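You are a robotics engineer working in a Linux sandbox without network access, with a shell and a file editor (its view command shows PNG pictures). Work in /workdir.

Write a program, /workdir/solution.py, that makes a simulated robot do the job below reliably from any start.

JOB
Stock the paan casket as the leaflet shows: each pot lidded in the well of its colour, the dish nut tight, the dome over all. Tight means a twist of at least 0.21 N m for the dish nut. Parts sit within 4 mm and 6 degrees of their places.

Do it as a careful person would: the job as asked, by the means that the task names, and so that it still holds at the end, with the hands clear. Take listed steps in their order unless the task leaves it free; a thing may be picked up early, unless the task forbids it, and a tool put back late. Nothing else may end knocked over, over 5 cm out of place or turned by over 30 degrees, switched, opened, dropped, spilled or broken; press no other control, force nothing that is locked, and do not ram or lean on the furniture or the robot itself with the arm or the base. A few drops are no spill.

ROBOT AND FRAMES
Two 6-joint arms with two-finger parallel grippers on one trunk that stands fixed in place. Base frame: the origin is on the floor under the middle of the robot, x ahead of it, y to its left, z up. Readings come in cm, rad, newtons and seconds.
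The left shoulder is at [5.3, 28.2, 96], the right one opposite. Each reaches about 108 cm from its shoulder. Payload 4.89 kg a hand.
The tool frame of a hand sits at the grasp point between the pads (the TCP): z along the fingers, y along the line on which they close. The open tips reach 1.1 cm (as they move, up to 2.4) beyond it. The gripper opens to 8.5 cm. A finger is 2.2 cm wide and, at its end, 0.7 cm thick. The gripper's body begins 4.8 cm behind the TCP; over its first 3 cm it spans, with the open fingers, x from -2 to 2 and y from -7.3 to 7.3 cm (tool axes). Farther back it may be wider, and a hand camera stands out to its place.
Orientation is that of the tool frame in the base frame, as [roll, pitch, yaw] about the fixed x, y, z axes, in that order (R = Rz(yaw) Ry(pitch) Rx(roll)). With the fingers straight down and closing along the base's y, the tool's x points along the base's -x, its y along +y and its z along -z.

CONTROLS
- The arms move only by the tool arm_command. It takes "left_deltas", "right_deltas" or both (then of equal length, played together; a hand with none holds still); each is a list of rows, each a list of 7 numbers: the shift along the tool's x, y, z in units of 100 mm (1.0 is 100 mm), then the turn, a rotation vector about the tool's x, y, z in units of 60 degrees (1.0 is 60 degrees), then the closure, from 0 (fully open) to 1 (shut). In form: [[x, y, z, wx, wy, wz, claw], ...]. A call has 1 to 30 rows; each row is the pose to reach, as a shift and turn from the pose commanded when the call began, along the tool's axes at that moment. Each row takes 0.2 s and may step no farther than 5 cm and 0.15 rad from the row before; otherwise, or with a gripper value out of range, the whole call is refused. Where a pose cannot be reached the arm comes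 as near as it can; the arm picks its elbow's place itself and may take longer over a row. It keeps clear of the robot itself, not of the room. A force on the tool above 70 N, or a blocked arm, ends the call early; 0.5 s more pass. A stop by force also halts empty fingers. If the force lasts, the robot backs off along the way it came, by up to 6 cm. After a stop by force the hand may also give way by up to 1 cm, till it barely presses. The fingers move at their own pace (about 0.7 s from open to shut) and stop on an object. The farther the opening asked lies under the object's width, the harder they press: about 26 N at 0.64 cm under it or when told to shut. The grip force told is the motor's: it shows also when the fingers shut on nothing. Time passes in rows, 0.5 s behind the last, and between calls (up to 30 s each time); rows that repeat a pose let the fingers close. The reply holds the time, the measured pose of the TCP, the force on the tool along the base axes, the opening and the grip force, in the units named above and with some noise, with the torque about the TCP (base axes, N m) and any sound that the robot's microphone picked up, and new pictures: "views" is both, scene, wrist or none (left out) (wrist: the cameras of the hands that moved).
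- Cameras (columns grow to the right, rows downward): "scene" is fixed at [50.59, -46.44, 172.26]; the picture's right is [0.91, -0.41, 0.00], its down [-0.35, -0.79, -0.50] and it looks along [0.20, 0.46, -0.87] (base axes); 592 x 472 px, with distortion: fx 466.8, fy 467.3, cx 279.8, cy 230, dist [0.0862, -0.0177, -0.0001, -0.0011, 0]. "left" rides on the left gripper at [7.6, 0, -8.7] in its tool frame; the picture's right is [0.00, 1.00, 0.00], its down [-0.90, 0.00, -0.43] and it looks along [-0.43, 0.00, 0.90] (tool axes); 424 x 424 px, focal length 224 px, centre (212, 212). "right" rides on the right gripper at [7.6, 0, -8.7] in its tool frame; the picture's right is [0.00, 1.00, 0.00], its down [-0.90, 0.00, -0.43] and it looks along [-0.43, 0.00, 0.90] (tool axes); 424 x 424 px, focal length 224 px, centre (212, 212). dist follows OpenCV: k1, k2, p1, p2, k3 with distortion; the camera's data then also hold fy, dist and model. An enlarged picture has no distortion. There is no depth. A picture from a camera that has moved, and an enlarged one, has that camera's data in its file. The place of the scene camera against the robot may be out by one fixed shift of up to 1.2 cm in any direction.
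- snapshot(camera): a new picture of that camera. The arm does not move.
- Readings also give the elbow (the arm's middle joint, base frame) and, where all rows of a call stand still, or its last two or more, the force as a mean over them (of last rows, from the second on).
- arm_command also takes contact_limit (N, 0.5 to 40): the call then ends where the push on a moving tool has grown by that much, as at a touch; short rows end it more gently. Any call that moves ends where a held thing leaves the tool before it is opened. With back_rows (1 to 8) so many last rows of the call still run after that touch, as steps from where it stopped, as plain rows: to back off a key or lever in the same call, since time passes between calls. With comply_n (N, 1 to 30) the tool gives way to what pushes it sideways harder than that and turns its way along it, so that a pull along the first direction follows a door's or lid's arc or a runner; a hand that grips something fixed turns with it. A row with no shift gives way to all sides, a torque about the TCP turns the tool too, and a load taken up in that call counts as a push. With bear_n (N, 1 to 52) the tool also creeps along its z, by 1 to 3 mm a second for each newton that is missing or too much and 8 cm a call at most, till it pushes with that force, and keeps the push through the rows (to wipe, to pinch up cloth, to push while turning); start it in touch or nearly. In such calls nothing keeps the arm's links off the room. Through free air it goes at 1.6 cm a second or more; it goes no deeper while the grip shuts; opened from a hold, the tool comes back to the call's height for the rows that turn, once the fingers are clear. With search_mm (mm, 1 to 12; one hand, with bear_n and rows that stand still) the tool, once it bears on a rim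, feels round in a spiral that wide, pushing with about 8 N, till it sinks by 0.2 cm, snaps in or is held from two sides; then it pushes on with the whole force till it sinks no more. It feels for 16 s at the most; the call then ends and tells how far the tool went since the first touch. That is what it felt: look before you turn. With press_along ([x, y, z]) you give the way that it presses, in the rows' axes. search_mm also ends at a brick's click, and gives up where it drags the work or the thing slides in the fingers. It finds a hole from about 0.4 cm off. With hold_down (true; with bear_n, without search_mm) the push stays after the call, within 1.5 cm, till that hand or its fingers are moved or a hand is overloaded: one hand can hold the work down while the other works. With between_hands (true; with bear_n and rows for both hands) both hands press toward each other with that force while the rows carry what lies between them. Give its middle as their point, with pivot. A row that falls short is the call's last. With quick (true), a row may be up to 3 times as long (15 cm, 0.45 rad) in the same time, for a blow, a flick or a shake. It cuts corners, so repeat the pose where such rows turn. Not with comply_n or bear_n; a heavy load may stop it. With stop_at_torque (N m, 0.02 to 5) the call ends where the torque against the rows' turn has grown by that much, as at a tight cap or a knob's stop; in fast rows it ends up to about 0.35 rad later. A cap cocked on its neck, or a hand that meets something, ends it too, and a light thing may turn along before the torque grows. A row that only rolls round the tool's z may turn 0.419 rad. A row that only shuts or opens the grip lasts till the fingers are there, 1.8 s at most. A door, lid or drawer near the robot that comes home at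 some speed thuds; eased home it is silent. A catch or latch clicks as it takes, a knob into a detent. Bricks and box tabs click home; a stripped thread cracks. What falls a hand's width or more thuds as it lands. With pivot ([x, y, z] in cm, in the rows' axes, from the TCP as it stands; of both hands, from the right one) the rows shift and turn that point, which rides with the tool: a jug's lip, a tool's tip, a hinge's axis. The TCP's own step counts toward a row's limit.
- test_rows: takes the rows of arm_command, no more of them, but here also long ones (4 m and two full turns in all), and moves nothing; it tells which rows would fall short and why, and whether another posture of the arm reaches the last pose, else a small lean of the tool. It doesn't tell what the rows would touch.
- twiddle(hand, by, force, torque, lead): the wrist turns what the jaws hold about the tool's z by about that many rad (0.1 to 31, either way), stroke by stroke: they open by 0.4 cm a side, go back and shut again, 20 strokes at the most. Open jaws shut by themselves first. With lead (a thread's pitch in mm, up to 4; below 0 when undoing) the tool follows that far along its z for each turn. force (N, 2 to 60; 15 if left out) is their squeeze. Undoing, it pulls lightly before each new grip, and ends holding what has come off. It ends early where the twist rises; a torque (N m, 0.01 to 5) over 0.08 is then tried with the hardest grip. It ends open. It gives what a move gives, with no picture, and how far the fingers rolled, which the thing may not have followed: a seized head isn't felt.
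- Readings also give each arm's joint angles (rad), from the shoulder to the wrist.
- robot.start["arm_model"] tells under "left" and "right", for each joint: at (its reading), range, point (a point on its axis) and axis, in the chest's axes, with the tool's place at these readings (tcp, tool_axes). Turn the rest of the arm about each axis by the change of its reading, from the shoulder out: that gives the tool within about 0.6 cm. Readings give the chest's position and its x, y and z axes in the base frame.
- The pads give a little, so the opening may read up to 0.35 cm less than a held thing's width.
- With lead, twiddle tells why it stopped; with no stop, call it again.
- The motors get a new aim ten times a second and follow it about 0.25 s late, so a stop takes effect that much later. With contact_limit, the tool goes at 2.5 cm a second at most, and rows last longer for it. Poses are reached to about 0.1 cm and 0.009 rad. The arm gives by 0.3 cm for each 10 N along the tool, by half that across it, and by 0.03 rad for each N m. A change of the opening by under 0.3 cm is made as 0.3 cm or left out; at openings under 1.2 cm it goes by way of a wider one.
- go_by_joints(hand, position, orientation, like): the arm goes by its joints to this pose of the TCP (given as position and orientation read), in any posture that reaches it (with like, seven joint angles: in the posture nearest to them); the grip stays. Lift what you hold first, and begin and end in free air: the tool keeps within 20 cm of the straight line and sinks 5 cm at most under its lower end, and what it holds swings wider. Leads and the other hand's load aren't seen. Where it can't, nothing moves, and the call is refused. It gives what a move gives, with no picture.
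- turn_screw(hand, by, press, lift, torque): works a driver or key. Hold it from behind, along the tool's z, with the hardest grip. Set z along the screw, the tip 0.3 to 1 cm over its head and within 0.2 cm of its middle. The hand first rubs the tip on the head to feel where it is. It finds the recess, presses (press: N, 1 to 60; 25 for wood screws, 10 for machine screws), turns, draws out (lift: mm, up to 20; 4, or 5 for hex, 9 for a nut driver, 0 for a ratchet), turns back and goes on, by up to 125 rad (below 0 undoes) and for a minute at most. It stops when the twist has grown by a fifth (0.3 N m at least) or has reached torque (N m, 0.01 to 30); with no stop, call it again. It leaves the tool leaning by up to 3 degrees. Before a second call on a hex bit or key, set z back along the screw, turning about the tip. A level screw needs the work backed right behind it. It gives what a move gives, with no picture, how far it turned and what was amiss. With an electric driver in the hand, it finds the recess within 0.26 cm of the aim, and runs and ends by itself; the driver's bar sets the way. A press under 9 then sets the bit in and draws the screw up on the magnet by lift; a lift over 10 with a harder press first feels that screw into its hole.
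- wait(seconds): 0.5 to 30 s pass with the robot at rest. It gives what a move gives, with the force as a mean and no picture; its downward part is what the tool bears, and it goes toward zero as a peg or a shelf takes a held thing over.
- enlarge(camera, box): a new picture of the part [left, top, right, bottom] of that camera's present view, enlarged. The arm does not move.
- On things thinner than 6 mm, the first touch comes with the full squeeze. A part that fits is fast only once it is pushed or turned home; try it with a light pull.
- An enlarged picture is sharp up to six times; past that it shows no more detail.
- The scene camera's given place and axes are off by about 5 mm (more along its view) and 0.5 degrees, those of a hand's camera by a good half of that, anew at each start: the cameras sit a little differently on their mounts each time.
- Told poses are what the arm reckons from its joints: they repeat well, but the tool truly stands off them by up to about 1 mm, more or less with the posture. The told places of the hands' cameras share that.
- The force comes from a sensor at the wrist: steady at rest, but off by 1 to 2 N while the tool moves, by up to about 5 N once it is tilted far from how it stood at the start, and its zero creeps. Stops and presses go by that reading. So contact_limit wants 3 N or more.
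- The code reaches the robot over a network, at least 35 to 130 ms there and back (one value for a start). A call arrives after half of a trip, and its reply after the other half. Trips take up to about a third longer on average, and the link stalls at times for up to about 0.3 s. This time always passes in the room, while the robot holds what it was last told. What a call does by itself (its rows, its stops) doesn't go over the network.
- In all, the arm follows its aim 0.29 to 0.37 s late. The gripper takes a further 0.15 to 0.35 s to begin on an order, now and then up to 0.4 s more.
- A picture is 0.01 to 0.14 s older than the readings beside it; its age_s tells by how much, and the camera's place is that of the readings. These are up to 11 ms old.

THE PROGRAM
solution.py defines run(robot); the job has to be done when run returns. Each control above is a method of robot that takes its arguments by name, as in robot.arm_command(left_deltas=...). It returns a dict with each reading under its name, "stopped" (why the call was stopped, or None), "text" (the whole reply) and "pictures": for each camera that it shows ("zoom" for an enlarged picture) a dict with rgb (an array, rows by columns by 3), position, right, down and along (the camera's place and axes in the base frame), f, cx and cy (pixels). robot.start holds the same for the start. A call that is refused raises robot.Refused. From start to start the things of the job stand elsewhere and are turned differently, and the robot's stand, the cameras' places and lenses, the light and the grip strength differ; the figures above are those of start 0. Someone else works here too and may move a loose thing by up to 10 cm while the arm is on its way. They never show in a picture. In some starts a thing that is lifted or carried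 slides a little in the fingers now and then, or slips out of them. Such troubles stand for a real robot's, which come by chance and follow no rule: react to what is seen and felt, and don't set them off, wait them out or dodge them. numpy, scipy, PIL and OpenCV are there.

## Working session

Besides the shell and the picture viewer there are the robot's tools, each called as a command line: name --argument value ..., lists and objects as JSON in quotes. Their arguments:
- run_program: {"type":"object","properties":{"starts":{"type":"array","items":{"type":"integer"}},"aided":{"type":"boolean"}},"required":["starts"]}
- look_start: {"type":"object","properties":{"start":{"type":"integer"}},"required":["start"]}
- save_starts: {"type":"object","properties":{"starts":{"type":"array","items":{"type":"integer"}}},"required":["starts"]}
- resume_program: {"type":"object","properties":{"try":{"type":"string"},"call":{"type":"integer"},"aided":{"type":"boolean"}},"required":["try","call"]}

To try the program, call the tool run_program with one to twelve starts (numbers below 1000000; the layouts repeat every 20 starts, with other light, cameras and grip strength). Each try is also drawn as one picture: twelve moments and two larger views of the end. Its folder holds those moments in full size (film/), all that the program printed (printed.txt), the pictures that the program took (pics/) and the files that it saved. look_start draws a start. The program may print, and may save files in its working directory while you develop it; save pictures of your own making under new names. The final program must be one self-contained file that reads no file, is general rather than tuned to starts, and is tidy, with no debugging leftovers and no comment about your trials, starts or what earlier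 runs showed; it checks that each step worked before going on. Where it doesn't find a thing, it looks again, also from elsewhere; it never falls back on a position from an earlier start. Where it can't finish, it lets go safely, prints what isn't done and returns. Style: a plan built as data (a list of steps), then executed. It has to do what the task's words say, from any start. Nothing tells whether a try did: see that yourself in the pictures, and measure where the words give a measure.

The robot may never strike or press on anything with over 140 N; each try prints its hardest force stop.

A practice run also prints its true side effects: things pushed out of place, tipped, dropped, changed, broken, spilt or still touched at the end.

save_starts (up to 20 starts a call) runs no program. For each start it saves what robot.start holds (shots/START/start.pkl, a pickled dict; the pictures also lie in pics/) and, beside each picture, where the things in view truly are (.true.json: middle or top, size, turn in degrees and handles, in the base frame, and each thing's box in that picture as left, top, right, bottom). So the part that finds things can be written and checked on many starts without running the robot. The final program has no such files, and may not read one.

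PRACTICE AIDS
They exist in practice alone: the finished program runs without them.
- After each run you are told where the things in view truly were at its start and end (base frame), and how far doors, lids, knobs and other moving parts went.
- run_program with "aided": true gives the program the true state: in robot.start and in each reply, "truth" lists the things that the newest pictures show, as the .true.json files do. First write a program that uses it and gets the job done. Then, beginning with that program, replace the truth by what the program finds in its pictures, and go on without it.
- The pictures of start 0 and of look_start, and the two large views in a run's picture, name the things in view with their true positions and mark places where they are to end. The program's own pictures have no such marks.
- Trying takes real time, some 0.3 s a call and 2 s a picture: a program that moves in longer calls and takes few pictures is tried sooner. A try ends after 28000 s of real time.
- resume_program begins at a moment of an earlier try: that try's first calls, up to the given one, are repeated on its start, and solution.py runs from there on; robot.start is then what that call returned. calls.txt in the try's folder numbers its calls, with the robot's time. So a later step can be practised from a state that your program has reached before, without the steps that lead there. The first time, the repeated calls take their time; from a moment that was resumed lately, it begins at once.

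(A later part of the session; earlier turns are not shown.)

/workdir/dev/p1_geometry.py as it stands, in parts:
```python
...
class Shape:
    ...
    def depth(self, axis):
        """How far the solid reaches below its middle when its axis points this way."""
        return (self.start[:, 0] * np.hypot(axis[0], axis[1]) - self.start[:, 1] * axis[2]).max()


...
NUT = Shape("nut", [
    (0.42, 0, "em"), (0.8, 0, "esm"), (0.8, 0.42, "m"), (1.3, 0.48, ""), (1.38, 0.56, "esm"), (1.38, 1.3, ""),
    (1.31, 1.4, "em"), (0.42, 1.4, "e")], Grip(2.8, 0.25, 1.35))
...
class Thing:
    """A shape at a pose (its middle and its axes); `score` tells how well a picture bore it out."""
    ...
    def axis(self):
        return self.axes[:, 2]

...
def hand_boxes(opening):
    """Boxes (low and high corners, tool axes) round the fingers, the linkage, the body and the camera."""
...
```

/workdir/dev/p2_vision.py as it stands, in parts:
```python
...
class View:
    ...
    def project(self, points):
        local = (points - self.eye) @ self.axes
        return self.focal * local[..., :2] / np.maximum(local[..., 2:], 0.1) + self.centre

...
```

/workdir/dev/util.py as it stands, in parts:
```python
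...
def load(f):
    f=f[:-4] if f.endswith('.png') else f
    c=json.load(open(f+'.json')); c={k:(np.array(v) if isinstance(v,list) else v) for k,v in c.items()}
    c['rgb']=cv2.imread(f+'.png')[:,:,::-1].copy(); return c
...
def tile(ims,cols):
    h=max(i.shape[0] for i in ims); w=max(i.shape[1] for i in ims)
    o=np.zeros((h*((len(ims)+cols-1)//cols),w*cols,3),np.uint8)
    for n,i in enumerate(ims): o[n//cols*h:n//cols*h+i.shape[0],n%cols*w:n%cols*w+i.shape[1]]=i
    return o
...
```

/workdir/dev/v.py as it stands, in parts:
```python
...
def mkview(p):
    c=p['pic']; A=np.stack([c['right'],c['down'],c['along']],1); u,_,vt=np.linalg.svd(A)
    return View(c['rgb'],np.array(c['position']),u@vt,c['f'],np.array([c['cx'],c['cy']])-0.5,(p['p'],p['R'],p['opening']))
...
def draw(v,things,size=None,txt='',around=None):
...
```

```bash
cd /workdir; cat dev/base.py; cat dev/e5.py; cat dev/mk.sh; cat mont.py
```

```text
import numpy as np, cv2, pickle
from scipy.spatial.transform import Rotation as Rot
def unit(v):
    v=np.asarray(v,float); return v/np.linalg.norm(v)
DOWN=np.diag([-1.,1,-1])
def rz(a): return Rot.from_euler('z',a,degrees=True).as_matrix()
def ry(a): return Rot.from_euler('y',a,degrees=True).as_matrix()
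def rx(a): return Rot.from_euler('x',a,degrees=True).as_matrix()
def tool(yaw=0,lean=0,az=None):
    """tool pointing down, yawed, then leaning outward toward azimuth az"""
    az=yaw if az is None else az
    return rz(az)@ry(-lean)@rz(-az)@rz(yaw)@DOWN
CAM=np.array([7.6,0,-8.7]); ALONG=unit([-0.432,0,0.902])
class Arm:
    def __init__(s,robot,side):
        s.robot=robot; s.side=side; s.claw=0.; s.read(robot.start)
        s.claw=max(0,1-s.opening/8.5)
    def read(s,r):
        if s.side+'_position' in r:
            s.p=np.array(r[s.side+'_position'],float); s.R=Rot.from_euler('xyz',r[s.side+'_orientation']).as_matrix()
            s.opening=r[s.side+'_opening']; s.force=np.array(r[s.side+'_wrist_force'])
        s.last=r
    def rows(s,p,R,step=4.5,turn=0.14,claw=None):
        d=s.R.T@(np.asarray(p,float)-s.p); w=Rot.from_matrix(s.R.T@R).as_rotvec()
        n=int(max(1,np.ceil(np.linalg.norm(d)/step),np.ceil(np.linalg.norm(w)/turn)))
        return [[*(d*k/n/10),*(w*k/n/np.radians(60)),s.claw] for k in range(1,n+1)]
    def go(s,p=None,R=None,claw=None,step=4.5,turn=0.14,hold=0,**kw):
        p=s.p if p is None else p; R=s.R if R is None else R
        if claw is not None: s.claw=float(claw)
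        while True:
            rows=s.rows(p,R,step,turn)
            more=len(rows)+hold>30
            rows=rows[:25] if more else rows+[rows[-1]]*hold
            r=s.robot.arm_command(**{s.side+'_deltas':[[float(v) for v in x] for x in rows]},**kw); s.read(r)
            if r['stopped'] or not more: return r
    def aim(s,target,dist,R):
        return s.go(np.asarray(target)-R@(CAM+ALONG*dist),R,hold=1)
    def snap(s): return s.robot.snapshot(camera=s.side)['pictures'][s.side]
    def zoom(s,pt,half):
        c=s.p+s.R@CAM; q=s.R.T@(np.asarray(pt)-c)
        z=q@ALONG; u=212+223.9*q[1]/z; v=212+223.9*(q@[-0.902,0,-0.432])/z; h=max(223.9*half/z,20)
        u=np.clip(u,h,424-h); v=np.clip(v,h,424-h)
        r=s.robot.enlarge(camera=s.side,box=[int(u-h),int(v-h),int(u+h),int(v+h)])
        return r['pictures']['zoom']
def truth(r,name): return [t for t in (r['truth']['things'] if isinstance(r['truth'],dict) else r['truth']) if name in t['name']]
import time
def run(robot):
    t0=time.time()
    L=Arm(robot,'left'); Rr=Arm(robot,'right'); T=robot.start; out=[]; seen={}
    def note(r):
        for t in r.get('truth',[]): seen[(t['name'],tuple(t['centre']))]=t
    note(T)
    def keep(A,label,pic,**kw): out.append(dict(label=label,side=A.side,p=A.p.copy(),R=A.R.copy(),opening=A.opening,pic=pic,**kw))
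    def zoom(A,pt,half):
        c=A.p+A.R@CAM; q=A.R.T@(np.asarray(pt)-c)
        z=q@ALONG; u=212+223.9*q[1]/z; v=212+223.9*(q@[-0.902,0,-0.432])/z; h=min(210,max(223.9*half/z,20))
        u=np.clip(u,h,424-h); v=np.clip(v,h,424-h)
        r=robot.enlarge(camera=A.side,box=[int(u-h),int(v-h),int(u+h),int(v+h)]); note(r)
        return r['pictures']['zoom']
    def pose(pt,dist,R,ahead):
        a=np.radians(ahead); return np.asarray(pt)-R@(CAM+dist*np.array([-np.sin(a),0,np.cos(a)]))
    def turn_to(A,p,yaw,lean,az=None):
        y0=np.degrees(np.arctan2(-A.R[1,0],-A.R[0,0]))
        if abs(y0-yaw)>150: A.go(A.p,tool((y0+yaw)/2))
        A.go(p,tool(yaw,lean,az),hold=1)
    tr=np.array(truth(T,'tray')[0]['centre']); tr[2]=76
    for A,s in ((L,1),(Rr,-1)):
        A.go([68,27*s,116],DOWN,hold=1); r=robot.snapshot(camera=A.side); note(r); keep(A,'wide',r['pictures'][A.side])
    for A,s in ((L,1),(Rr,-1)):
        c=tr+[-8,30*s,1]
        for yaw,ln in ((0,5),(25*s,12)):
            A.go(pose(c,48,tool(yaw,ln),12),tool(yaw,ln),hold=1); keep(A,'over',zoom(A,c,23))
        A.go([55,38*s,110],DOWN)
    for A,s in ((L,1),(Rr,-1)):
        h=tr[:2]-[6,42*s]; al=np.degrees(np.arctan2(h[1],h[0]))+s*9
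        if np.hypot(*h)<88:
            for yaw in (al-110,al,al+110):
                turn_to(A,tr+[0,0,17],yaw,0); keep(A,'cal',zoom(A,tr+[0,0,2],10))
        for ln in (22,-15):
            if ln<0 and np.hypot(*h)>84: continue
            turn_to(A,pose(tr+[0,0,2],28,tool(al,ln),17),al,ln); keep(A,'cal',zoom(A,tr+[0,0,2],10))
        A.go(A.p*[1,1,0]+[0,0,98])
        things=[t for t in seen.values() if (t['centre'][1]-tr[1])*s>0 and any(k in t['name'] for k in (' pot','lid','dish','casket dome'))]
        things.sort(key=lambda t:t['centre'][1]*s)
        dome=np.array(truth(T,'casket dome')[0]['centre']) if truth(T,'casket dome') else np.zeros(3); n=0
        for t in things:
            c=np.array(t['centre'])
            if 'lid' in t['name'] and not t['tilt']:
                n+=1
                if n>2: continue
            d,half={'leaf dish':(26,8),'casket dome':(36,11)}.get(t['name'],(22,4.5))
            R=tool(0,7); p=pose(c,d,R,25.5)
            if s>0 and np.hypot(*(p-dome)[:2])<17 and d==22: p=pose(c,29,R,25.5)
            if s>0: A.go(A.p*[1,1,0]+[0,0,max(A.p[2],95)]); A.go(p*[1,1,0]+[0,0,max(p[2],95)],R)
            A.go(p,R,hold=1); keep(A,'close',zoom(A,c+np.random.uniform(-.7,.7,3),half),thing=t)
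        A.go(A.p*[1,1,0]+[0,0,100]); A.go([55,38*s,105],DOWN)
    pickle.dump(dict(pics=out,truth=list(seen.values())),open('data.pkl','wb'))
    print(len(out),round(t0),round(time.time()-t0))
#!/bin/bash
cd /workdir/dev; cat "$@" > /workdir/solution.py
import sys,cv2,numpy as np
# mont.py out cols size files...
out,cols,size=sys.argv[1],int(sys.argv[2]),int(sys.argv[3])
ims=[]
for f in sys.argv[4:]:
    rot=f.endswith('@'); f=f.rstrip('@')
    im=cv2.imread(f)
    if rot: im=im[::-1,::-1]
    k=size/max(im.shape[:2]); im=cv2.resize(im,None,fx=k,fy=k,interpolation=cv2.INTER_CUBIC if k>1 else cv2.INTER_AREA)
    c=np.zeros((size,size,3),np.uint8); c[:im.shape[0],:im.shape[1]]=im[:size,:size]
    cv2.putText(c,f.split('/')[-1][:-4],(3,12),0,0.4,(0,255,255),1); ims.append(c)
while len(ims)%cols: ims.append(np.zeros_like(ims[0]))
cv2.imwrite(out,np.vstack([np.hstack(ims[i:i+cols]) for i in range(0,len(ims),cols)]))
```

View /workdir/start0/pics/000_scene.png

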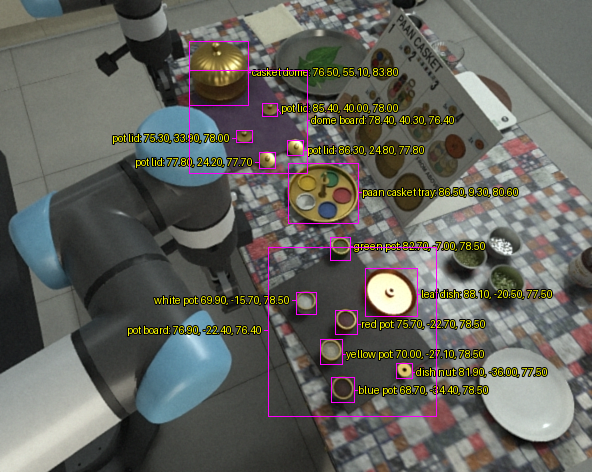

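```bash
cd /workdir; cat dev/t4.py; cat dev/t3.py; cat dev/e3.py | head -80; ls runs; python - <<'E'
import pickle
s=pickle.load(open('shots/0/start.pkl','rb'))
print(s.keys())
import pprint
pprint.pprint(s['arm_model'],width=200,compact=True)
print({k:v for k,v in s['pictures']['left'].items() if k!='rgb'})
E
```

```text
from v import *
from multiprocessing import Pool
cv2.setNumThreads(1)
D=data()
def job(a):
    s,i=a; d=D[s]; p=d['pics'][i]; t0=time.time()
    w=white([q for q in d['pics'] if q['label']=='wide' and q['side']==p['side']][0]['pic']['rgb'])
    p=dict(p,pic=dict(p['pic'],rgb=np.float32(p['pic']['rgb']/w))); v=mkview(p)
    T=[(shape_of(t['name']),np.array(t['centre']),t) for t in d['truth'] if shape_of(t['name'])]
    big=[f for f in (find_large(v,sh,76,np.inf if sh is TRAY else T[0][1][0]+18) for sh in (TRAY,DOME,DISH)) if f]
    tr=Thing(TRAY,T[0][1]); big=[b for b in big if p['label']=='wide' or b.shape is not TRAY]
    F=big+(find_small(v,76,[tr]+[b for b in big if b.score>0.45],T[0][1][0]+15) if p['label']=='over' else [])
    good=[];bad=[];hit=set()
    for f in F:
        m=[k for k,(sh,c,t) in enumerate(T) if sh is f.shape and norm(c-f.middle)<1.8]
        if m: good.append((f.shape.name,f.score,abs(f.tilt-T[m[0]][2]['tilt']))); hit.add(m[0])
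        else: bad.append((f.shape.name,round(float(f.score),2)))
    miss=[t['name'] for k,(sh,c,t) in enumerate(T) if k not in hit and v.shows(c[None])[0] and (p['label']=='over' and (c[1]-T[0][1][1])*(1 if p['side']=='left' else -1)>9 or p['label']=='wide' and k==0)]
    return s,i,p['label'],good,bad,miss,time.time()-t0
with Pool(2) as P: R=P.map(job,[(s,i) for s,d in D.items() for i,p in enumerate(d['pics']) if p['label'] in('wide','over')])
for s,i,l,g,b,m,t in R:
    b=[x for x in b if x[1]>0.3]; lo=[(n,round(float(sc),2),int(e)) for n,sc,e in g if sc<0.42 or e>14]
    if b or m or lo: print(s,i,l,'bad',b,'miss',m,'low',lo)
for l in ('wide','over'):
  for n in ('tray','dome','dish','pot','lid','nut'):
    x=[sc for r in R if r[2]==l for nm,sc,e in r[3] if nm==n]; y=[sc for r in R if r[2]==l for nm,sc in r[4] if nm==n]
    if x: print(l,n,len(x),np.percentile(x,[0,10,50]).round(2),'false',max(y,default=0))
print(max(r[-1] for r in R))
from v import *
D=data(); cams=pickle.load(open('cams.pkl','rb'))
def white(rgb):
    px=rgb[:250].reshape(-1,3).astype(float)+1; px=px[(px.min(1)>50)&(px.max(1)<245)]
    return np.median(px/px.mean(1,keepdims=True),0)
W={(s,p['side']):white(p['pic']['rgb']) for s,d in D.items() for p in d['pics'] if p['label']=='wide'}
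print({k:w.round(2).tolist() for k,w in W.items()})
SH={s.name:s for s in (POT,LID,NUT,DISH,DOME,TRAY)}
def hs(c):
    h=cv2.cvtColor(np.float32(c[None]/255),cv2.COLOR_RGB2HSV)[0]; return h[:,0],h[:,1]
def chroma(c): 
    c=c/(c.sum(1,keepdims=True)+15); return np.stack([c[:,0]-(c[:,1]+c[:,2])/2,0.866*(c[:,1]-c[:,2])],1)
R={}
for s,p,n,m,A in pickle.load(open('fits.pkl','rb'))+pickle.load(open('fits_tray.pkl','rb')):
    v=mkview(p); t=Thing(SH[n],m,A); w=W[(s,p['side'])]
    if support(v,t)<0.5: continue
    h,sa=hs(v.colours(t,'m')/w); R.setdefault(n,[]).append([*np.percentile(h,[10,50,90]),*np.percentile(sa,[10,50])])
    if n=='pot':
        c=v.colours(t,'c')/w
        if len(c)>5: q=np.median(chroma(c),0); R.setdefault(p['thing']['name'],[]).append([bearing(q),norm(q),len(c)])
    if n=='tray':
        S=t.solids()
        for k,so in enumerate(S[1:]):
            a=bearing(so.middle-t.middle); nm=['yellow','white','blue','red','green'][int(round((a-p['thing']['yaw']-18)/72))%5]
            c=v.colours(so,'c',S)/w
            if len(c)>5: q=np.median(chroma(c),0); R.setdefault(nm+' well',[]).append([bearing(q),norm(q),len(c)])
np.set_printoptions(suppress=True,precision=2)
for n,r in sorted(R.items()): print(n,len(r),np.min(r,0),np.median(r,0),np.max(r,0))
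def tipx(o): return 1.1+np.sqrt(5.75**2-(3.7-(8.5-o)/2)**2)-4.4
def cl(o): return 1-o/8.5
def show(tag,A):
    r=A.last; s=A.side
    print(tag,r['time_s'],A.p,r[s+'_wrist_force'],r[s+'_wrist_torque'],'o',A.opening,r[s+'_gripper_force'],r['stopped'],[l for l in r['text'].split('\n') if not l.startswith(('left','right','chest','time_s'))])
def pick(A,c,ztip,w,yaw=0,slack=1.6):
    R=tool(yaw); z=ztip+tipx(w)
    A.go([c[0],c[1],96],R,claw=cl(w+slack))
    A.go([c[0],c[1],z+1],hold=1); A.go([c[0],c[1],z],hold=1)
    A.go(claw=cl(max(w-0.7,0))); show('grip',A)
    A.go([c[0],c[1],93])
def put(A,c,ztip,w,yaw=0,slack=0.6,high=93,rel=True):
    R=tool(yaw); z=ztip+tipx(w)
    A.go([c[0],c[1],high],R)
    A.go([c[0],c[1],z+1.5],hold=1);A.go([c[0],c[1],z+1.2],hold=1); show(' above',A)
    A.go([c[0],c[1],z-0.5],step=0.15,contact_limit=4); show(' down %.2f'%z,A)
    if rel:
        A.go(claw=cl(w+slack)); show(' open',A)
        A.go([c[0],c[1],high])
def run(robot):
    L=Arm(robot,'left'); Rr=Arm(robot,'right'); T=robot.start
    t=truth(T,'tray')[0]; tr=np.array(t['centre'])
    W={}
    for k,n in enumerate(['yellow','white','blue','red','green']):
        a=t['yaw']+18+72*k; W[n]=(tr+4.9*np.array([np.cos(np.radians(a)),np.sin(np.radians(a)),0]),(a+90)%180-90)
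    L.go([55,35,105])
    for n,(w,yaw) in W.items():
        c=truth(T,n)[0]['centre']
        pick(Rr,c,76.8+1.6,4.0); put(Rr,w,76.4+1.6,4.0,yaw)
    Rr.go([58,-35,100],DOWN)
    lids=[l for l in truth(T,'pot lid') if l['tilt']==0]
    for l,(w,yaw) in zip(lids,W.values()):
        pick(L,l['centre'],76.8+1.3,1.36); put(L,w,76.4+3.4-0.5+1.3,1.36,yaw)
    L.go([58,25,100],DOWN)
    pick(Rr,truth(T,'leaf dish')[0]['centre'],76.8+0.4,2.16); Rr.snap(); put(Rr,tr,82.3+0.4,2.16)
    pick(Rr,truth(T,'dish nut')[0]['centre'],76.8+0.35,2.8); Rr.snap(); put(Rr,tr,85.0+0.35,2.8,rel=False)
    r=Rr.snap()
    for i in range(4):
        r=robot.twiddle(hand='right',by=25,lead=1.25,torque=0.3); Rr.read(r); show('tw',Rr)
        r=robot.snapshot(camera='right'); print([(x['name'],x['centre'],x['yaw']) for x in r['truth'] if 'tray' in x['name'] or 'nut' in x['name']])
002_start1
003_start0
004_start6
005_start6
006_start6
007_start6
008_start100
008_start101
008_start107
008_start112
008_start113
008_start114
008_start116
008_start119
dict_keys(['stopped', 'text', 'time_s', 'left_position', 'left_orientation', 'left_wrist_force', 'left_wrist_torque', 'left_opening', 'left_gripper_force', 'left_joint angles', 'left_elbow', 'right_position', 'right_orientation', 'right_wrist_force', 'right_wrist_torque', 'right_opening', 'right_gripper_force', 'right_joint angles', 'right_elbow', 'chest position', 'chest axes', 'pictures', 'arm_model'])
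{'left': {'at': [0.05236, 0.08988, 0.0, 1.68773, 1.77849, 1.5701, 0.05184],
          'axis': [[0.0, 0.0, -1.0], [0.0523, 0.9986, 0.0], [0.0, 0.0, 0.0], [0.0523, 0.9986, 0.0], [-0.0523, -0.9986, 0.0], [0.9986, -0.0523, 0.0008], [-0.0008, 0.0007, 1.0]],
          'point': [[6.0, 42.0, 0.0], [5.28, 28.22, 0.0], [5.28, 28.22, 0.0], [9.77, 41.1, 42.33], [48.09, 39.1, 34.28], [47.42, 26.41, 34.28], [57.42, 25.88, 24.29]],
          'range': [[-2.96706, 2.96706], [-1.65806, 1.95477], [0.0, 0.0], [0.03491, 2.86234], [-1.15192, 4.76475], [-2.96706, 2.96706], [-3.05433, 3.05433]],
          'slides': [False, False, False, False, False, False, False],
          'tcp': [57.43, 25.87, 10.08],
          'tool_axes': [[-1.0, 0.0005, -0.0008], [0.0005, 1.0, -0.0007], [0.0008, -0.0007, -1.0]]},
 'right': {'at': [0.21572, 0.04712, 0.0, 1.56696, 1.61408, 1.56992, 0.21537],
           'axis': [[0.0, 0.0, 1.0], [-0.2141, 0.9768, 0.0], [0.0, 0.0, 0.0], [-0.2141, 0.9768, 0.0], [0.2141, -0.9768, 0.0], [-0.9768, -0.2141, 0.0001], [-0.0003, 0.0007, -1.0]],
           'point': [[6.0, -42.0, 0.0], [3.05, -28.52, 0.0], [3.05, -28.52, 0.0], [7.81, -40.89, 42.45], [46.06, -32.5, 40.75], [43.34, -20.1, 40.75], [53.11, -17.95, 30.75]],
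           'range': [[-2.96706, 2.96706], [-1.65806, 1.95477], [0.0, 0.0], [0.03491, 2.86234], [-1.15192, 4.76475], [-2.96706, 2.96706], [-3.05433, 3.05433]],
           'slides': [False, False, False, False, False, False, False],
           'tcp': [53.11, -17.94, 16.55],
           'tool_axes': [[-1.0, -0.0004, 0.0003], [-0.0004, 1.0, 0.0008], [-0.0003, 0.0007, -1.0]]}}
{'position': array([ 49.78,  25.88, 114.83]), 'right': array([ 1.e-04,  1.e+00, -9.e-04]), 'down': array([9.013e-01, 4.000e-04, 4.330e-01]), 'along': array([ 4.330e-01, -9.000e-04, -9.013e-01]), 'f': 223.9, 'cx': 212.0, 'cy': 212.0, 'age_s': 0.049}
```

```bash
cd /workdir; python - <<'E'
import json,glob,numpy as np,pickle
t=json.load(open(glob.glob('shots/0/pics/*scene.true.json')[0]))
th=t['things'] if isinstance(t,dict) else t
print([x for x in th if 'board' in x['name']][0])
for s in range(20):
    T={}
    for f in glob.glob(f'shots/{s}/pics/*.true.json'):
        t=json.load(open(f)); 
        for x in (t['things'] if isinstance(t,dict) else t): T[(x['name'],tuple(x['centre']))]=x
    T=list(T.values()); tr=[x for x in T if 'tray' in x['name']]
    if not tr: print(s,'no tray'); continue
    c=np.array(tr[0]['centre'][:2]); out=[]
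    for b in [x for x in T if 'board' in x['name']]:
        a=np.radians(b['yaw']); R=np.array([[np.cos(a),-np.sin(a)],[np.sin(a),np.cos(a)]]); h=np.array(b['size'][:2])/2
        C=np.array([[i,j] for i in(-1,1) for j in(-1,1)])*h@R.T+b['centre'][:2]-c
        k=np.abs(C[:,1]).argsort()[:2]; out.append((b['name'][:3],C[k].round(0).tolist(),round(b['yaw'])))
    st=pickle.load(open(f'shots/{s}/start.pkl','rb'))
    print(s,c,np.hypot(*(c-[6,-42])).round(1),np.hypot(*(c-[6,42])).round(1),out,st['chest position'])
E
ls runs/007_start6 runs/007_start6/pics runs/005_start6/pics runs/006_start6/pics runs/004_start6/pics; tail -5 runs/007_start6/printed.txt | cut -c1-600
```

```text
{'name': 'dome board', 'centre': [78.4, 40.3, 76.4], 'size': [30.0, 22.0, 0.8], 'yaw': -87.0, 'tilt': 0, 'foot_top_z': [76.0, 76.8], 'box': [189, 70, 307, 173]}
0 [86.5  9.3] 95.5 86.9 [('dom', [[-18.0, 15.0], [4.0, 17.0]], -87), ('pot', [[-1.0, -15.0], [-23.0, -18.0]], -82)] [0.01, -0.01, 95.99]
1 [86.9  5.9] 94.0 88.6 [('dom', [[-20.0, 15.0], [2.0, 16.0]], -87), ('pot', [[-18.0, -18.0], [4.0, -18.0]], -92)] [-0.0, 0.0, 96.0]
2 [79.3  6.3] 87.8 81.5 [('pot', [[-13.0, -15.0], [8.0, -16.0]], -93), ('dom', [[-10.0, 13.0], [12.0, 14.0]], -88)] [0.0, 0.01, 96.0]
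3 [90.  12.3] 100.0 89.1 [('dom', [[3.0, 13.0], [-19.0, 13.0]], -90)] [-0.01, -0.01, 96.0]
4 [82.3 -1.1] 86.6 87.6 [('pot', [[4.0, -14.0], [-18.0, -16.0]], -84), ('dom', [[-16.0, 18.0], [6.0, 19.0]], -88)] [-0.01, -0.01, 96.0]
5 [87.4 -3.6] 90.0 93.3 [('dom', [[1.0, 14.0], [-21.0, 16.0]], -94), ('pot', [[-19.0, -15.0], [3.0, -16.0]], -93)] [0.02, 0.02, 95.99]
6 [77.2 -6.1] 79.7 85.9 [('dom', [[6.0, 18.0], [-16.0, 18.0]], -92), ('pot', [[-13.0, -14.0], [9.0, -16.0]], -94)] [0.0, -0.0, 95.99]
7 [92.5  3.8] 97.9 94.6 [('pot', [[-22.0, -14.0], [0.0, -14.0]], -90)] [0.0, -0.01, 96.0]
8 [ 82.3 -11.7] 82.1 93.3 [('dom', [[4.0, 16.0], [-18.0, 18.0]], -94), ('pot', [[6.0, -14.0], [-16.0, -15.0]], -87)] [0.01, -0.02, 95.98]
9 [88.1  1.8] 93.1 91.4 [('dom', [[-1.0, 14.0], [-23.0, 15.0]], -93), ('pot', [[1.0, -17.0], [-21.0, -20.0]], -82)] [-0.01, -0.01, 95.99]
10 [77.8  0.7] 83.5 82.8 [('dom', [[0.0, 14.0], [-22.0, 14.0]], -90), ('pot', [[0.0, -17.0], [-22.0, -18.0]], -88)] [-0.01, 0.0, 96.01]
11 [75.2 -9.9] 76.3 86.5 [('pot', [[4.0, -15.0], [-18.0, -16.0]], -89), ('dom', [[3.0, 15.0], [-19.0, 15.0]], -92)] [0.01, -0.01, 96.0]
12 [78.9 -1.2] 83.5 84.7 [('dom', [[-1.0, 11.0], [-23.0, 11.0]], -90), ('pot', [[-2.0, -19.0], [-24.0, -20.0]], -88)] [-0.01, -0.0, 96.0]
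13 [75.3  5.2] 83.8 78.5 [('dom', [[3.0, 17.0], [-19.0, 17.0]], -90), ('pot', [[2.0, -13.0], [-20.0, -14.0]], -89)] [0.01, -0.0, 96.01]
14 [73.6 -5.7] 76.7 82.7 [('pot', [[12.0, -13.0], [-10.0, -13.0]], -89), ('dom', [[-10.0, 17.0], [11.0, 20.0]], -82)] [0.02, -0.01, 96.0]
15 [76.8 -9. ] 78.1 87.3 [('pot', [[4.0, -17.0], [-18.0, -17.0]], -89), ('dom', [[6.0, 14.0], [-16.0, 14.0]], -90)] [-0.01, 0.01, 96.0]
16 [70.8  2.5] 78.6 75.9 [('pot', [[-20.0, -18.0], [2.0, -18.0]], -90), ('dom', [[2.0, 16.0], [-20.0, 16.0]], -91)] [-0.0, -0.0, 96.0]
17 [75.9  9. ] 86.5 77.3 [('dom', [[7.0, 17.0], [-15.0, 17.0]], -90), ('pot', [[-14.0, -15.0], [8.0, -17.0]], -94)] [-0.02, 0.0, 95.99]
18 [87.1  3. ] 92.7 90.0 [('pot', [[-20.0, -16.0], [2.0, -18.0]], -95), ('dom', [[-1.0, 15.0], [-23.0, 17.0]], -96)] [0.01, 0.0, 96.0]
19 [66.  -4.9] 70.5 76.2 [('pot', [[-15.0, -15.0], [7.0, -15.0]], -90), ('dom', [[-14.0, 19.0], [8.0, 20.0]], -89)] [0.01, 0.01, 96.0]
runs/004_start6/pics:
000_left.json
000_left.png
000_right.json
000_right.png
000_scene.json
000_scene.png
003_left.json
003_left.png
004_zoom.json
004_zoom.png
005_zoom.json
005_zoom.png
006_zoom.json
006_zoom.png
009_left.json
009_left.png
010_zoom.json
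010_zoom.png
012_left.json
012_left.png
013_zoom.json
013_zoom.png
014_zoom.json
014_zoom.png

runs/005_start6/pics:
000_left.json
000_left.png
000_right.json
000_right.png
000_scene.json
000_scene.png
004_zoom.json
004_zoom.png
009_zoom.json
009_zoom.png
014_zoom.json
014_zoom.png
019_zoom.json
019_zoom.png
023_zoom.json
023_zoom.png
028_zoom.json
028_zoom.png
033_zoom.json
033_zoom.png
038_zoom.json
038_zoom.png
044_zoom.json
044_zoom.png
049_zoom.json
049_zoom.png
053_zoom.json
053_zoom.png
058_zoom.json
058_zoom.png
062_zoom.json
062_zoom.png
063_zoom.json
063_zoom.png
066_zoom.json
066_zoom.png
070_zoom.json
070_zoom.png

runs/006_start6/pics:
000_left.json
000_left.png
000_right.json
000_right.png
000_scene.json
000_scene.png
122_right.json
122_right.png
136_right.json
136_right.png
142_right.json
142_right.png
145_right.json
145_right.png
148_right.json
148_right.png
151_right.json
151_right.png
153_right.json
153_right.png

runs/007_start6:
calls.txt
film
film.png
pics
printed.txt
solution.py

runs/007_start6/pics:
158_right.json
158_right.png
165_right.json
165_right.png
171_right.json
171_right.png
176_right.json
176_right.png
184_left.json
184_left.png
186_left.json
186_left.png
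191_left.json
191_left.png
[('paan c', [70.0, -6.1, 80.6], -160.0), ('dish n', [70.0, -6.1, 84.7], -23.0)]
free 428.7 [67.99 40.14 99.96] [0.5, -0.2, 0.1] [0.0, 0.06, 0.03] o 5.04 0.0 []
grip 431.4 [68.03 40.04 91.06] [0.4, 0.0, 1.0] [-0.02, 0.11, 0.01] o 2.16 36.7 []
lift 433.2 [ 67.99  40.04 103.04] [0.2, -0.2, -4.2] [0.01, 0.05, 0.03] o 2.16 37.0 []
down 441.4 [69.96 -6.1  90.81] [-0.6, 0.0, -2.7] [-0.09, 0.05, 0.05] o 2.16 36.6 ['stopped in row 14 (left hand): the force on the tool changed by as much as was asked; the ']
```

```bash
cd /workdir; cat > dev/t5.py <<'E'
from v import *
ims=[]
for f,o in (('runs/006_start6/pics/122_right',2.16),('runs/006_start6/pics/136_right',2.8),('runs/007_start6/pics/186_left',2.16),('runs/006_start6/pics/000_right',8.5),('runs/006_start6/pics/145_right',4.15),('runs/007_start6/pics/191_left',5)):
    c=load(f); A=np.stack([c['right'],c['down'],c['along']],1)
    M=np.array([[0,-0.902,-0.432],[1,0,0],[0,-0.432,0.902]]); R=A@M.T; p=c['position']-R@[7.6,0,-8.7]
    v=mkview(dict(pic=c,p=p,R=R,opening=o)); im=cv2.resize(c['rgb'][:,:,::-1],None,fx=1.2,fy=1.2); im=(255*(im/255.)**0.6).astype(np.uint8)
    for b in hand_boxes(o)[:-2]:
        C=np.array(list(itertools.product(*b.T))); q=v.project(C@R.T+p)*1.2
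        for i in range(8):
            for k in (1,2,4):
                if not i&k: cv2.line(im,tuple(q[i].astype(int).tolist()),tuple(q[i|k].astype(int).tolist()),(255,0,255),1)
    ims.append(im)
cv2.imwrite('/tmp/a.png',tile(ims,3))
E
python dev/t5.py
```

```text
(no output)
```

View /tmp/a.png

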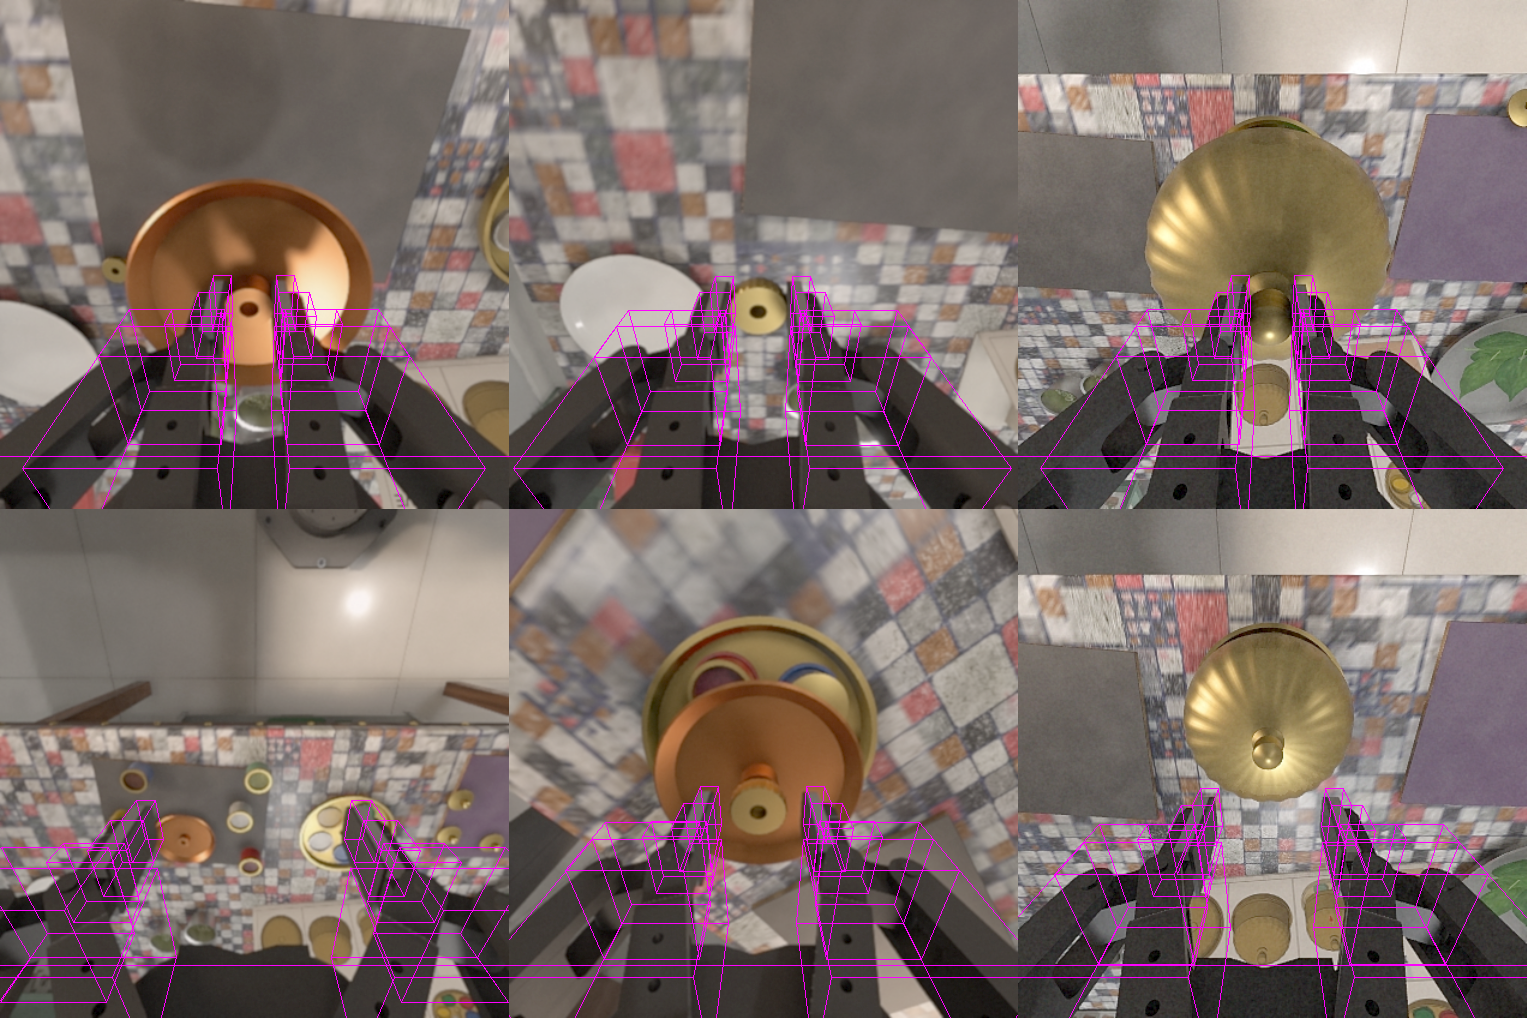

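```bash
cd /workdir; cat > dev/t6.py <<'E'
from v import *
ims=[]
for s,p,n,m,A in pickle.load(open('fits.pkl','rb')):
    if n=='nut':
        t=Thing(NUT,m,A); v=mkview(p)
        print(s,p['thing']['centre'],p['thing']['tilt'],m.round(2),t.axis.round(2),round(p['thing']['centre'][2]-NUT.depth(t.axis),2))
        ims.append(draw(v,[t],300,str(s)))
cv2.imwrite('/tmp/a.png',tile(ims,4))
E
cd dev; python t6.py; cat dims.py | head -60
```

```text
100 [81.9, -36.0, 77.5] 0 [ 82.08 -35.92  77.59] [-0.03  0.    1.  ] 76.78
101 [86.0, -10.2, 77.3] 90 [ 85.77 -10.23  77.33] [0.02 1.   0.02] 75.92
107 [83.7, -33.8, 77.5] 0 [ 84.   -34.2   77.54] [-0.01  0.01  1.  ] 76.79
112 [70.3, -19.6, 77.1] 47 [ 70.54 -19.31  77.33] [-0.01  0.73  0.68] 76.0
113 [78.5, -35.0, 77.2] 56 [ 78.11 -34.73  77.73] [0.85 0.07 0.52] 75.95
114 [77.6, -49.6, 77.1] 52 [ 77.26 -49.43  77.62] [ 0.04 -0.79  0.61] 75.92
116 [64.7, -45.9, 76.8] 11 [ 64.51 -45.94  77.12] [ 0.   -0.19  0.98] 75.96
119 [65.7, -50.9, 76.8] 11 [ 65.86 -51.06  76.47] [ 0.   -0.19  0.98] 75.96
from v import *
import scipy.sparse as sp, scipy.sparse.linalg as spl
SH={s.name:s for s in (POT,LID,NUT,DISH,DOME,TRAY,WELL)}
def tagged(shape,eye,spacing):
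    P=[];L=[];I=[];T=[]
    for i in shape.marked('e'):
        p,l=shape.ring(*shape.start[i],spacing); P.append(p);L.append(l);I+= [i]*len(p);T+=[0]*len(p)
    for i in shape.marked('s'):
        (r,z),(dr,dz)=shape.start[i],shape.run[i]; co=(r*dz+dr*(eye[2]-z))/(dz*np.hypot(eye[0],eye[1])+1e-9)
        if abs(co)<1:
            n=max(1,int(np.hypot(dr,dz)/spacing)); t=((np.arange(n)+.5)/n)
            for sd in (-1,1):
                o=heading(bearing(eye)+sd*np.degrees(np.arccos(co))); ln=dr*o+dz*UP
                P.append(r*o+z*UP+t[:,None]*ln); L.append(np.tile(unit(ln),(n,1))); I+=[i]*n; T+=list(t)
    return np.concatenate(P),np.concatenate(L),np.array(I),np.array(T)
items=pickle.load(open('fits_tray.pkl','rb'))+pickle.load(open('fits.pkl','rb'))
idx={}; 
def var(k,n):
    if k not in idx: idx[k]=(sum(v[1] for v in idx.values()),n)
    return idx[k][0]
obs=[]; things={}; cams={}
for s,p,n,m,A in items:
    key=(s,p['side'],n,tuple(p['thing']['centre'])); 
    if key not in things: things[key]=Thing(SH[n],m,A)
    cams[(s,p['side'])]=np.zeros(6); v=mkview(p); obs.append((key,v,v.eye.copy(),v.axes.copy(),p)); var(key,6); var((s,p['side']),6)
for n,sh in SH.items(): var(n,2*len(sh.start))
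var('wc',1); N=sum(v[1] for v in idx.values()); init={n:sh.start.copy() for n,sh in SH.items()}
for it,width in enumerate([8,8,6,6,5,4,4,3,3,2,2,1.5,1.5,1.2,1,1,1,1,1,1]):
    H=np.zeros((N,N)); g=np.zeros(N); stat={}
    for key,v,e0,A0,p in obs:
        th=things[key]; ck=key[:2]; cm=cams[ck]; v.eye=e0+A0@cm[:3]; v.axes=A0@spin(cm[3:]); S=th.solids()
        if it<3 and th.shape is not TRAY: continue
        for so in S:
            P,L,I,T=tagged(so.shape,so.inward(v.eye),th.shape.size/30); out=unit(flat(P))@so.axes.T; P=so.outward(P); L=L@so.axes.T
            px=v.project(P); al=v.project(P+.01*L)-px; ok=v.shows(P,S)&(norm(al)>0.004*v.scale(th.middle))
            if ok.sum()<3: continue
            P,px,al,I,T,out=P[ok],px[ok],al[ok],I[ok],T[ok],out[ok]; nn=unit(al)[:,::-1]*[1,-1]
            off,cl,st=v.edge_peaks(px,nn,2.5*width); w=cl*np.exp(-.5*(off/width)**2); k=np.arange(len(P)),(w*np.sqrt(st)).argmax(1); off=off[k]; w=w[k]
            lo=(P-v.eye)@v.axes; gl=v.focal/lo[:,2:]*np.hstack([nn,-(nn*lo[:,:2]).sum(1,keepdims=True)/lo[:,2:]]); G=gl@v.axes.T
            nv=len(so.shape.start); Jd=np.zeros((len(P),2*nv)); ar=np.arange(len(P)); gr=(G*out).sum(1); gz=G@so.axis
            for ii,tt in ((I,1-T),((I+1)%nv,T)): Jd[ar,2*ii]+=gr*tt; Jd[ar,2*ii+1]+=gz*tt
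            J=np.hstack([G,np.cross(P-th.middle,G),-gl,-np.cross(lo,gl),Jd*(it>10),(G@unit(flat(so.middle-th.middle)))[:,None]*(so.shape is WELL)*(it>10)])
            c=np.r_[idx[key][0]+np.arange(6),idx[ck][0]+np.arange(6),idx[so.shape.name][0]+np.arange(2*nv),idx['wc'][0]]
            ww=w/(4*width**2); H[np.ix_(c,c)]+=J.T*ww@J; g[c]+=J.T@(ww*off)
            for i in set(I): stat.setdefault((so.shape.name,i),[]).append(w[I==i].mean())
    def prior(i,err,sig): H[i,i]+=1/sig**2; g[i]+=err/sig**2
    for key,th in things.items():
        i=idx[key][0]; c=np.array(key[3])+[0,0,0.05*(th.shape is TRAY)]
        for k in range(3): prior(i+k,c[k]-th.middle[k],0.07 if it>10 or th.shape is TRAY else 1)
        up=[o[4]['thing']['tilt'] for o in obs if o[0]==key][0]==0; e=np.cross(th.axis,UP)*up
        for k in range(2): prior(i+3+k,e[k],0.002 if up else .5)
        prior(i+5,0,.3)
    for ck,cm in cams.items():
        for k in range(6): prior(idx[ck][0]+k,-cm[k],0.3 if k<3 else 0.006)
    for n,sh in SH.items():
        for k,e in enumerate((init[n]-sh.start).ravel()): prior(idx[n][0]+k,e,0.1)
    prior(idx['wc'][0],0,0.1)
    x=np.linalg.solve(H,g)
    for key,th in things.items(): i=idx[key][0]; th.middle=th.middle+x[i:i+3]; th.axes=spin(x[i+3:i+6])@th.axes
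    for ck in cams: cams[ck]=cams[ck]+x[idx[ck][0]:][:6]
```

View /tmp/a.png

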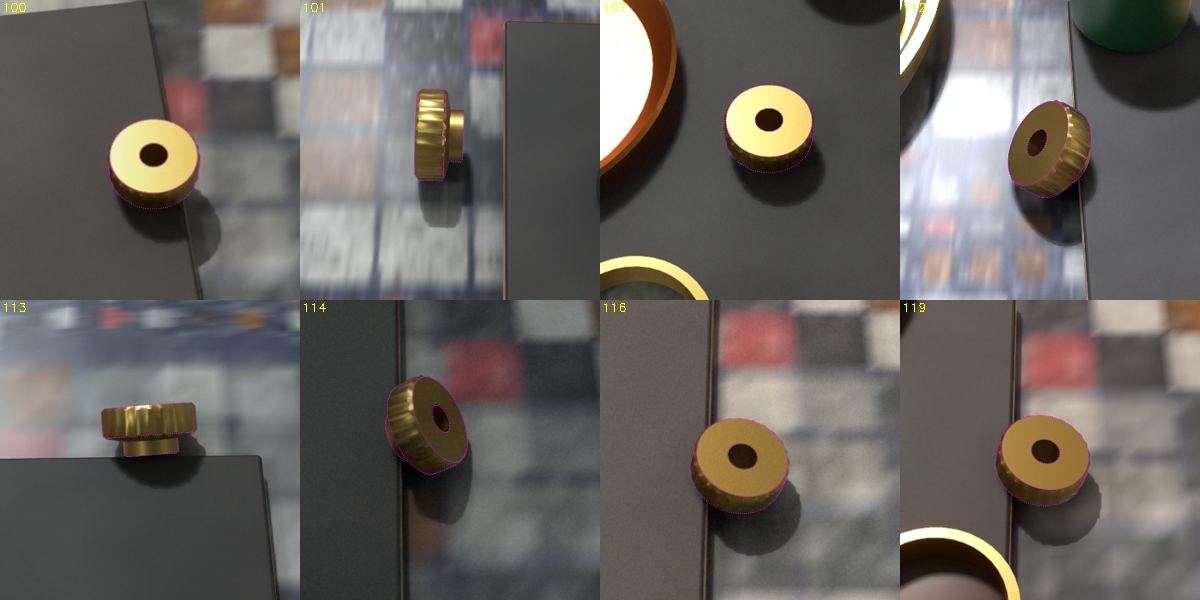

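```bash
cd /workdir; cut -c1-420 runs/007_start6/printed.txt | head -40; cat dev/e4.py | tail -40; tail -12 runs/006_start6/printed.txt | cut -c1-700
```

```text
free 384.7 [77.16 -6.11 87.39] [-1.2, 0.1, -0.5] [-0.01, -0.17, 0.0] o 4.13 0.0 []
grip 386.3 [77.16 -6.1  87.4 ] [-1.7, 0.6, 0.0] [0.06, -0.22, 0.04] o 2.72 36.7 []
grip 387.8 [77.16 -6.1  87.4 ] [-1.6, 0.8, -0.3] [-0.04, -0.25, 0.13] o 2.72 37.1 []
turn -143.411 389.8 [77.15 -6.1  87.4 ] [-0.9, -0.2, -0.9] [-0.18, -0.19, 0.35] o 2.72 36.9 []
turn -147.193 391.8 [77.16 -6.1  87.39] [-1.0, -0.1, -0.2] [0.0, -0.15, 0.36] o 2.75 36.5 []
turn -151.089 393.7 [77.16 -6.1  87.39] [-0.8, -0.3, -0.8] [0.08, -0.11, 0.29] o 2.75 37.0 []
[('paan c', [77.2, -6.1, 80.6], -161.0), ('dish n', [77.2, -6.1, 84.7], -23.0)]
bear 396.2 [77.16 -6.1  87.39] [-3.7, -1.9, 12.3] [0.01, -0.05, 0.16] o 2.75 36.7 []
turn -154.527 398.2 [77.19 -6.08 87.35] [-3.9, -0.9, 10.7] [-0.08, -0.14, 0.2] o 2.8 37.3 []
turn -157.621 400.1 [77.22 -6.07 87.29] [-1.2, -0.9, 11.6] [-0.07, -0.16, 0.18] o 2.8 36.6 []
turn -160.715 402.1 [77.22 -6.07 87.23] [-0.7, -1.3, 12.2] [-0.07, -0.13, 0.14] o 2.8 37.5 []
turn -163.809 404.0 [77.21 -6.08 87.17] [-0.7, -1.7, 11.9] [-0.05, -0.11, 0.06] o 2.75 36.7 []
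[('paan c', [77.2, -6.1, 80.6], -161.0), ('dish n', [77.2, -6.1, 84.7], -23.0)]
open 405.9 [77.21 -6.08 87.17] [-1.0, 0.0, -0.6] [0.01, -0.13, 0.0] o 3.97 0.1 []
drag 411.4 [74.05 -6.17 86.96] [-0.8, 0.4, -17.3] [-0.05, -0.1, 0.0] o 2.59 36.8 []
drag 414.4 [70.07 -6.08 87.96] [-1.2, 0.6, -16.6] [-0.06, -0.15, 0.0] o 2.59 37.3 []
[('paan c', [70.1, -6.1, 81.9], -160.0), ('dish n', [70.1, -6.1, 85.9], -23.0)]
lift 416.5 [69.95 -6.03 88.95] [-1.3, 0.1, -17.5] [0.02, -0.18, 0.0] o 2.59 35.9 []
down 419.0 [70.02 -6.13 87.23] [-0.7, 0.0, -16.6] [0.02, -0.1, 0.02] o 2.59 37.1 []
[('paan c', [70.0, -6.1, 80.6], -160.0), ('dish n', [70.0, -6.1, 84.7], -23.0)]
free 428.7 [67.99 40.14 99.96] [0.5, -0.2, 0.1] [0.0, 0.06, 0.03] o 5.04 0.0 []
grip 431.4 [68.03 40.04 91.06] [0.4, 0.0, 1.0] [-0.02, 0.11, 0.01] o 2.16 36.7 []
lift 433.2 [ 67.99  40.04 103.04] [0.2, -0.2, -4.2] [0.01, 0.05, 0.03] o 2.16 37.0 []
down 441.4 [69.96 -6.1  90.81] [-0.6, 0.0, -2.7] [-0.09, 0.05, 0.05] o 2.16 36.6 ['stopped in row 14 (left hand): the force on the tool changed by as much as was asked; the ']
def run(robot):
    L=Arm(robot,'left'); Rr=Arm(robot,'right')
    def tt():
        r=robot.snapshot(camera='right'); print([(x['name'][:6],x['centre'],x['yaw']) for x in r['truth'] if 'tray' in x['name'] or 'nut' in x['name']])
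    def turn(A,deg,n,**kw):
        rows=[[0,0,0,0,0,deg*k/n/60,A.claw] for k in range(1,n+1)]
        r=robot.arm_command(right_deltas=rows+[rows[-1]]*kw.pop('hold',0),**kw); A.read(r); show('turn %g'%np.degrees(r['right_orientation'][2]),A)
    Rr.claw=cl(4.1)
    Rr.go(R=tool(40),hold=2); show('free',Rr)
    Rr.go(claw=1); show('grip',Rr); Rr.go(hold=3); show('grip',Rr)
    for i in range(3): turn(Rr,4,4,hold=2)
    tt()
    r=robot.arm_command(right_deltas=[[0,0,0,0,0,0,1]]*8,bear_n=12); Rr.read(r); show('bear',Rr)
    for i in range(4): turn(Rr,3,4,hold=2,bear_n=12)
    tt()
    Rr.go(claw=cl(4)); show('open',Rr)
    Rr.go([77.2,-6.1,87.45],tool(0),hold=1); Rr.go(claw=1)
    Rr.go([74,-6.1,87.45],step=0.4); show('drag',Rr)
    Rr.go([70,-6.1,87.45],step=0.4); show('drag',Rr); tt()
    Rr.go([70,-6.1,89],step=0.4,hold=3); show('lift',Rr)
    Rr.go([70,-6.1,87.2],step=0.2,contact_limit=5); show('down',Rr)
    Rr.go(claw=cl(4)); Rr.go([70,-6.1,95]); tt(); Rr.go([55,-35,100])
    L.go([60,30,104],tool(0),claw=cl(5)); L.go([68,40.5-0.45,100],hold=2); show('free',L); L.go([68,40.5-0.45,88.6+2.4]); L.go(claw=1); show('grip',L)
    L.go(L.p+[0,0,12],hold=2); show('lift',L); L.snap(); L.go([70,-6.1,103],hold=1); L.snap()
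    L.go([70,-6.1,93]); L.go([70,-6.1,90],step=0.2,contact_limit=5); show('down',L); L.go(claw=cl(5)); L.go(L.p+[0,0,8]); L.snap()
 open 184.4 [77.17 -6.13 85.29] [-1.1, -1.4, 0.5] [0.21, -0.16, 0.0] o 2.72 0.0 None []
grip 193.8 [ 83.56 -50.07  79.47] [-1.0, -0.1, -0.3] [0.02, -0.15, 0.0] o 2.8 21.9 None []
 above 200.5 [77.25 -6.1  88.98] [-1.2, 0.0, -0.4] [0.0, -0.18, 0.01] o 2.8 22.1 None []
 down 87.74 203.3 [77.17 -6.09 87.88] [-1.0, 0.2, 0.3] [-0.01, -0.06, 0.0] o 2.8 22.6 stopped in row 11 (right hand): the force on the tool changed by as much as was asked; the commanded pose now lies on the row's line, as far along as the tool got ["stopped in row 11 (right hand): the force on the tool changed by as much as was asked; the commanded pose now lies on the row's line, as far along as the tool got"]
tw 269.3 [77.14 -6.06 87.64] [-0.9, 0.5, -0.7] [-0.07, -0.14, 0.0] o 4.16 0.1 None ['fingers rolled: 17.977', 'strokes: 7']
[('paan casket tray', [77.1, -6.1, 80.6], -155.0), ('dish nut', [77.1, -6.1, 85.1], 178.0)]
tw 334.3 [77.13 -6.1  87.44] [-1.0, -0.1, -0.6] [0.03, -0.16, 0.0] o 4.16 0.1 None ['fingers rolled: 15.708', 'strokes: 6']
[('paan casket tray', [77.2, -6.1, 80.6], -155.0), ('dish nut', [77.2, -6.1, 84.8], -2.0)]
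tw 383.1 [77.16 -6.1  87.41] [-1.3, -0.4, -0.5] [0.07, -0.18, 0.0] o 4.13 0.2 the twist at the wrist rose to the torque asked for ['fingers rolled: 7.226', 'strokes: 5', 'stopped: the twist at the wrist rose to the torque asked for']
[('paan casket tray', [77.2, -6.1, 80.6], -158.0), ('dish nut', [77.2, -6.1, 84.7], -19.0)]
tw 396.0 [77.15 -6.08 87.41] [-0.9, 0.5, -0.6] [-0.07, -0.13, -0.01] o 3.92 0.0 the twist at the wrist rose to the torque asked for ['fingers rolled: 0.0', 'strokes: 2', 'stopped: the twist at the wrist rose to the torque asked for']
[('paan casket tray', [77.2, -6.1, 80.6], -164.0), ('dish nut', [77.2, -6.1, 84.7], -24.0)]
```

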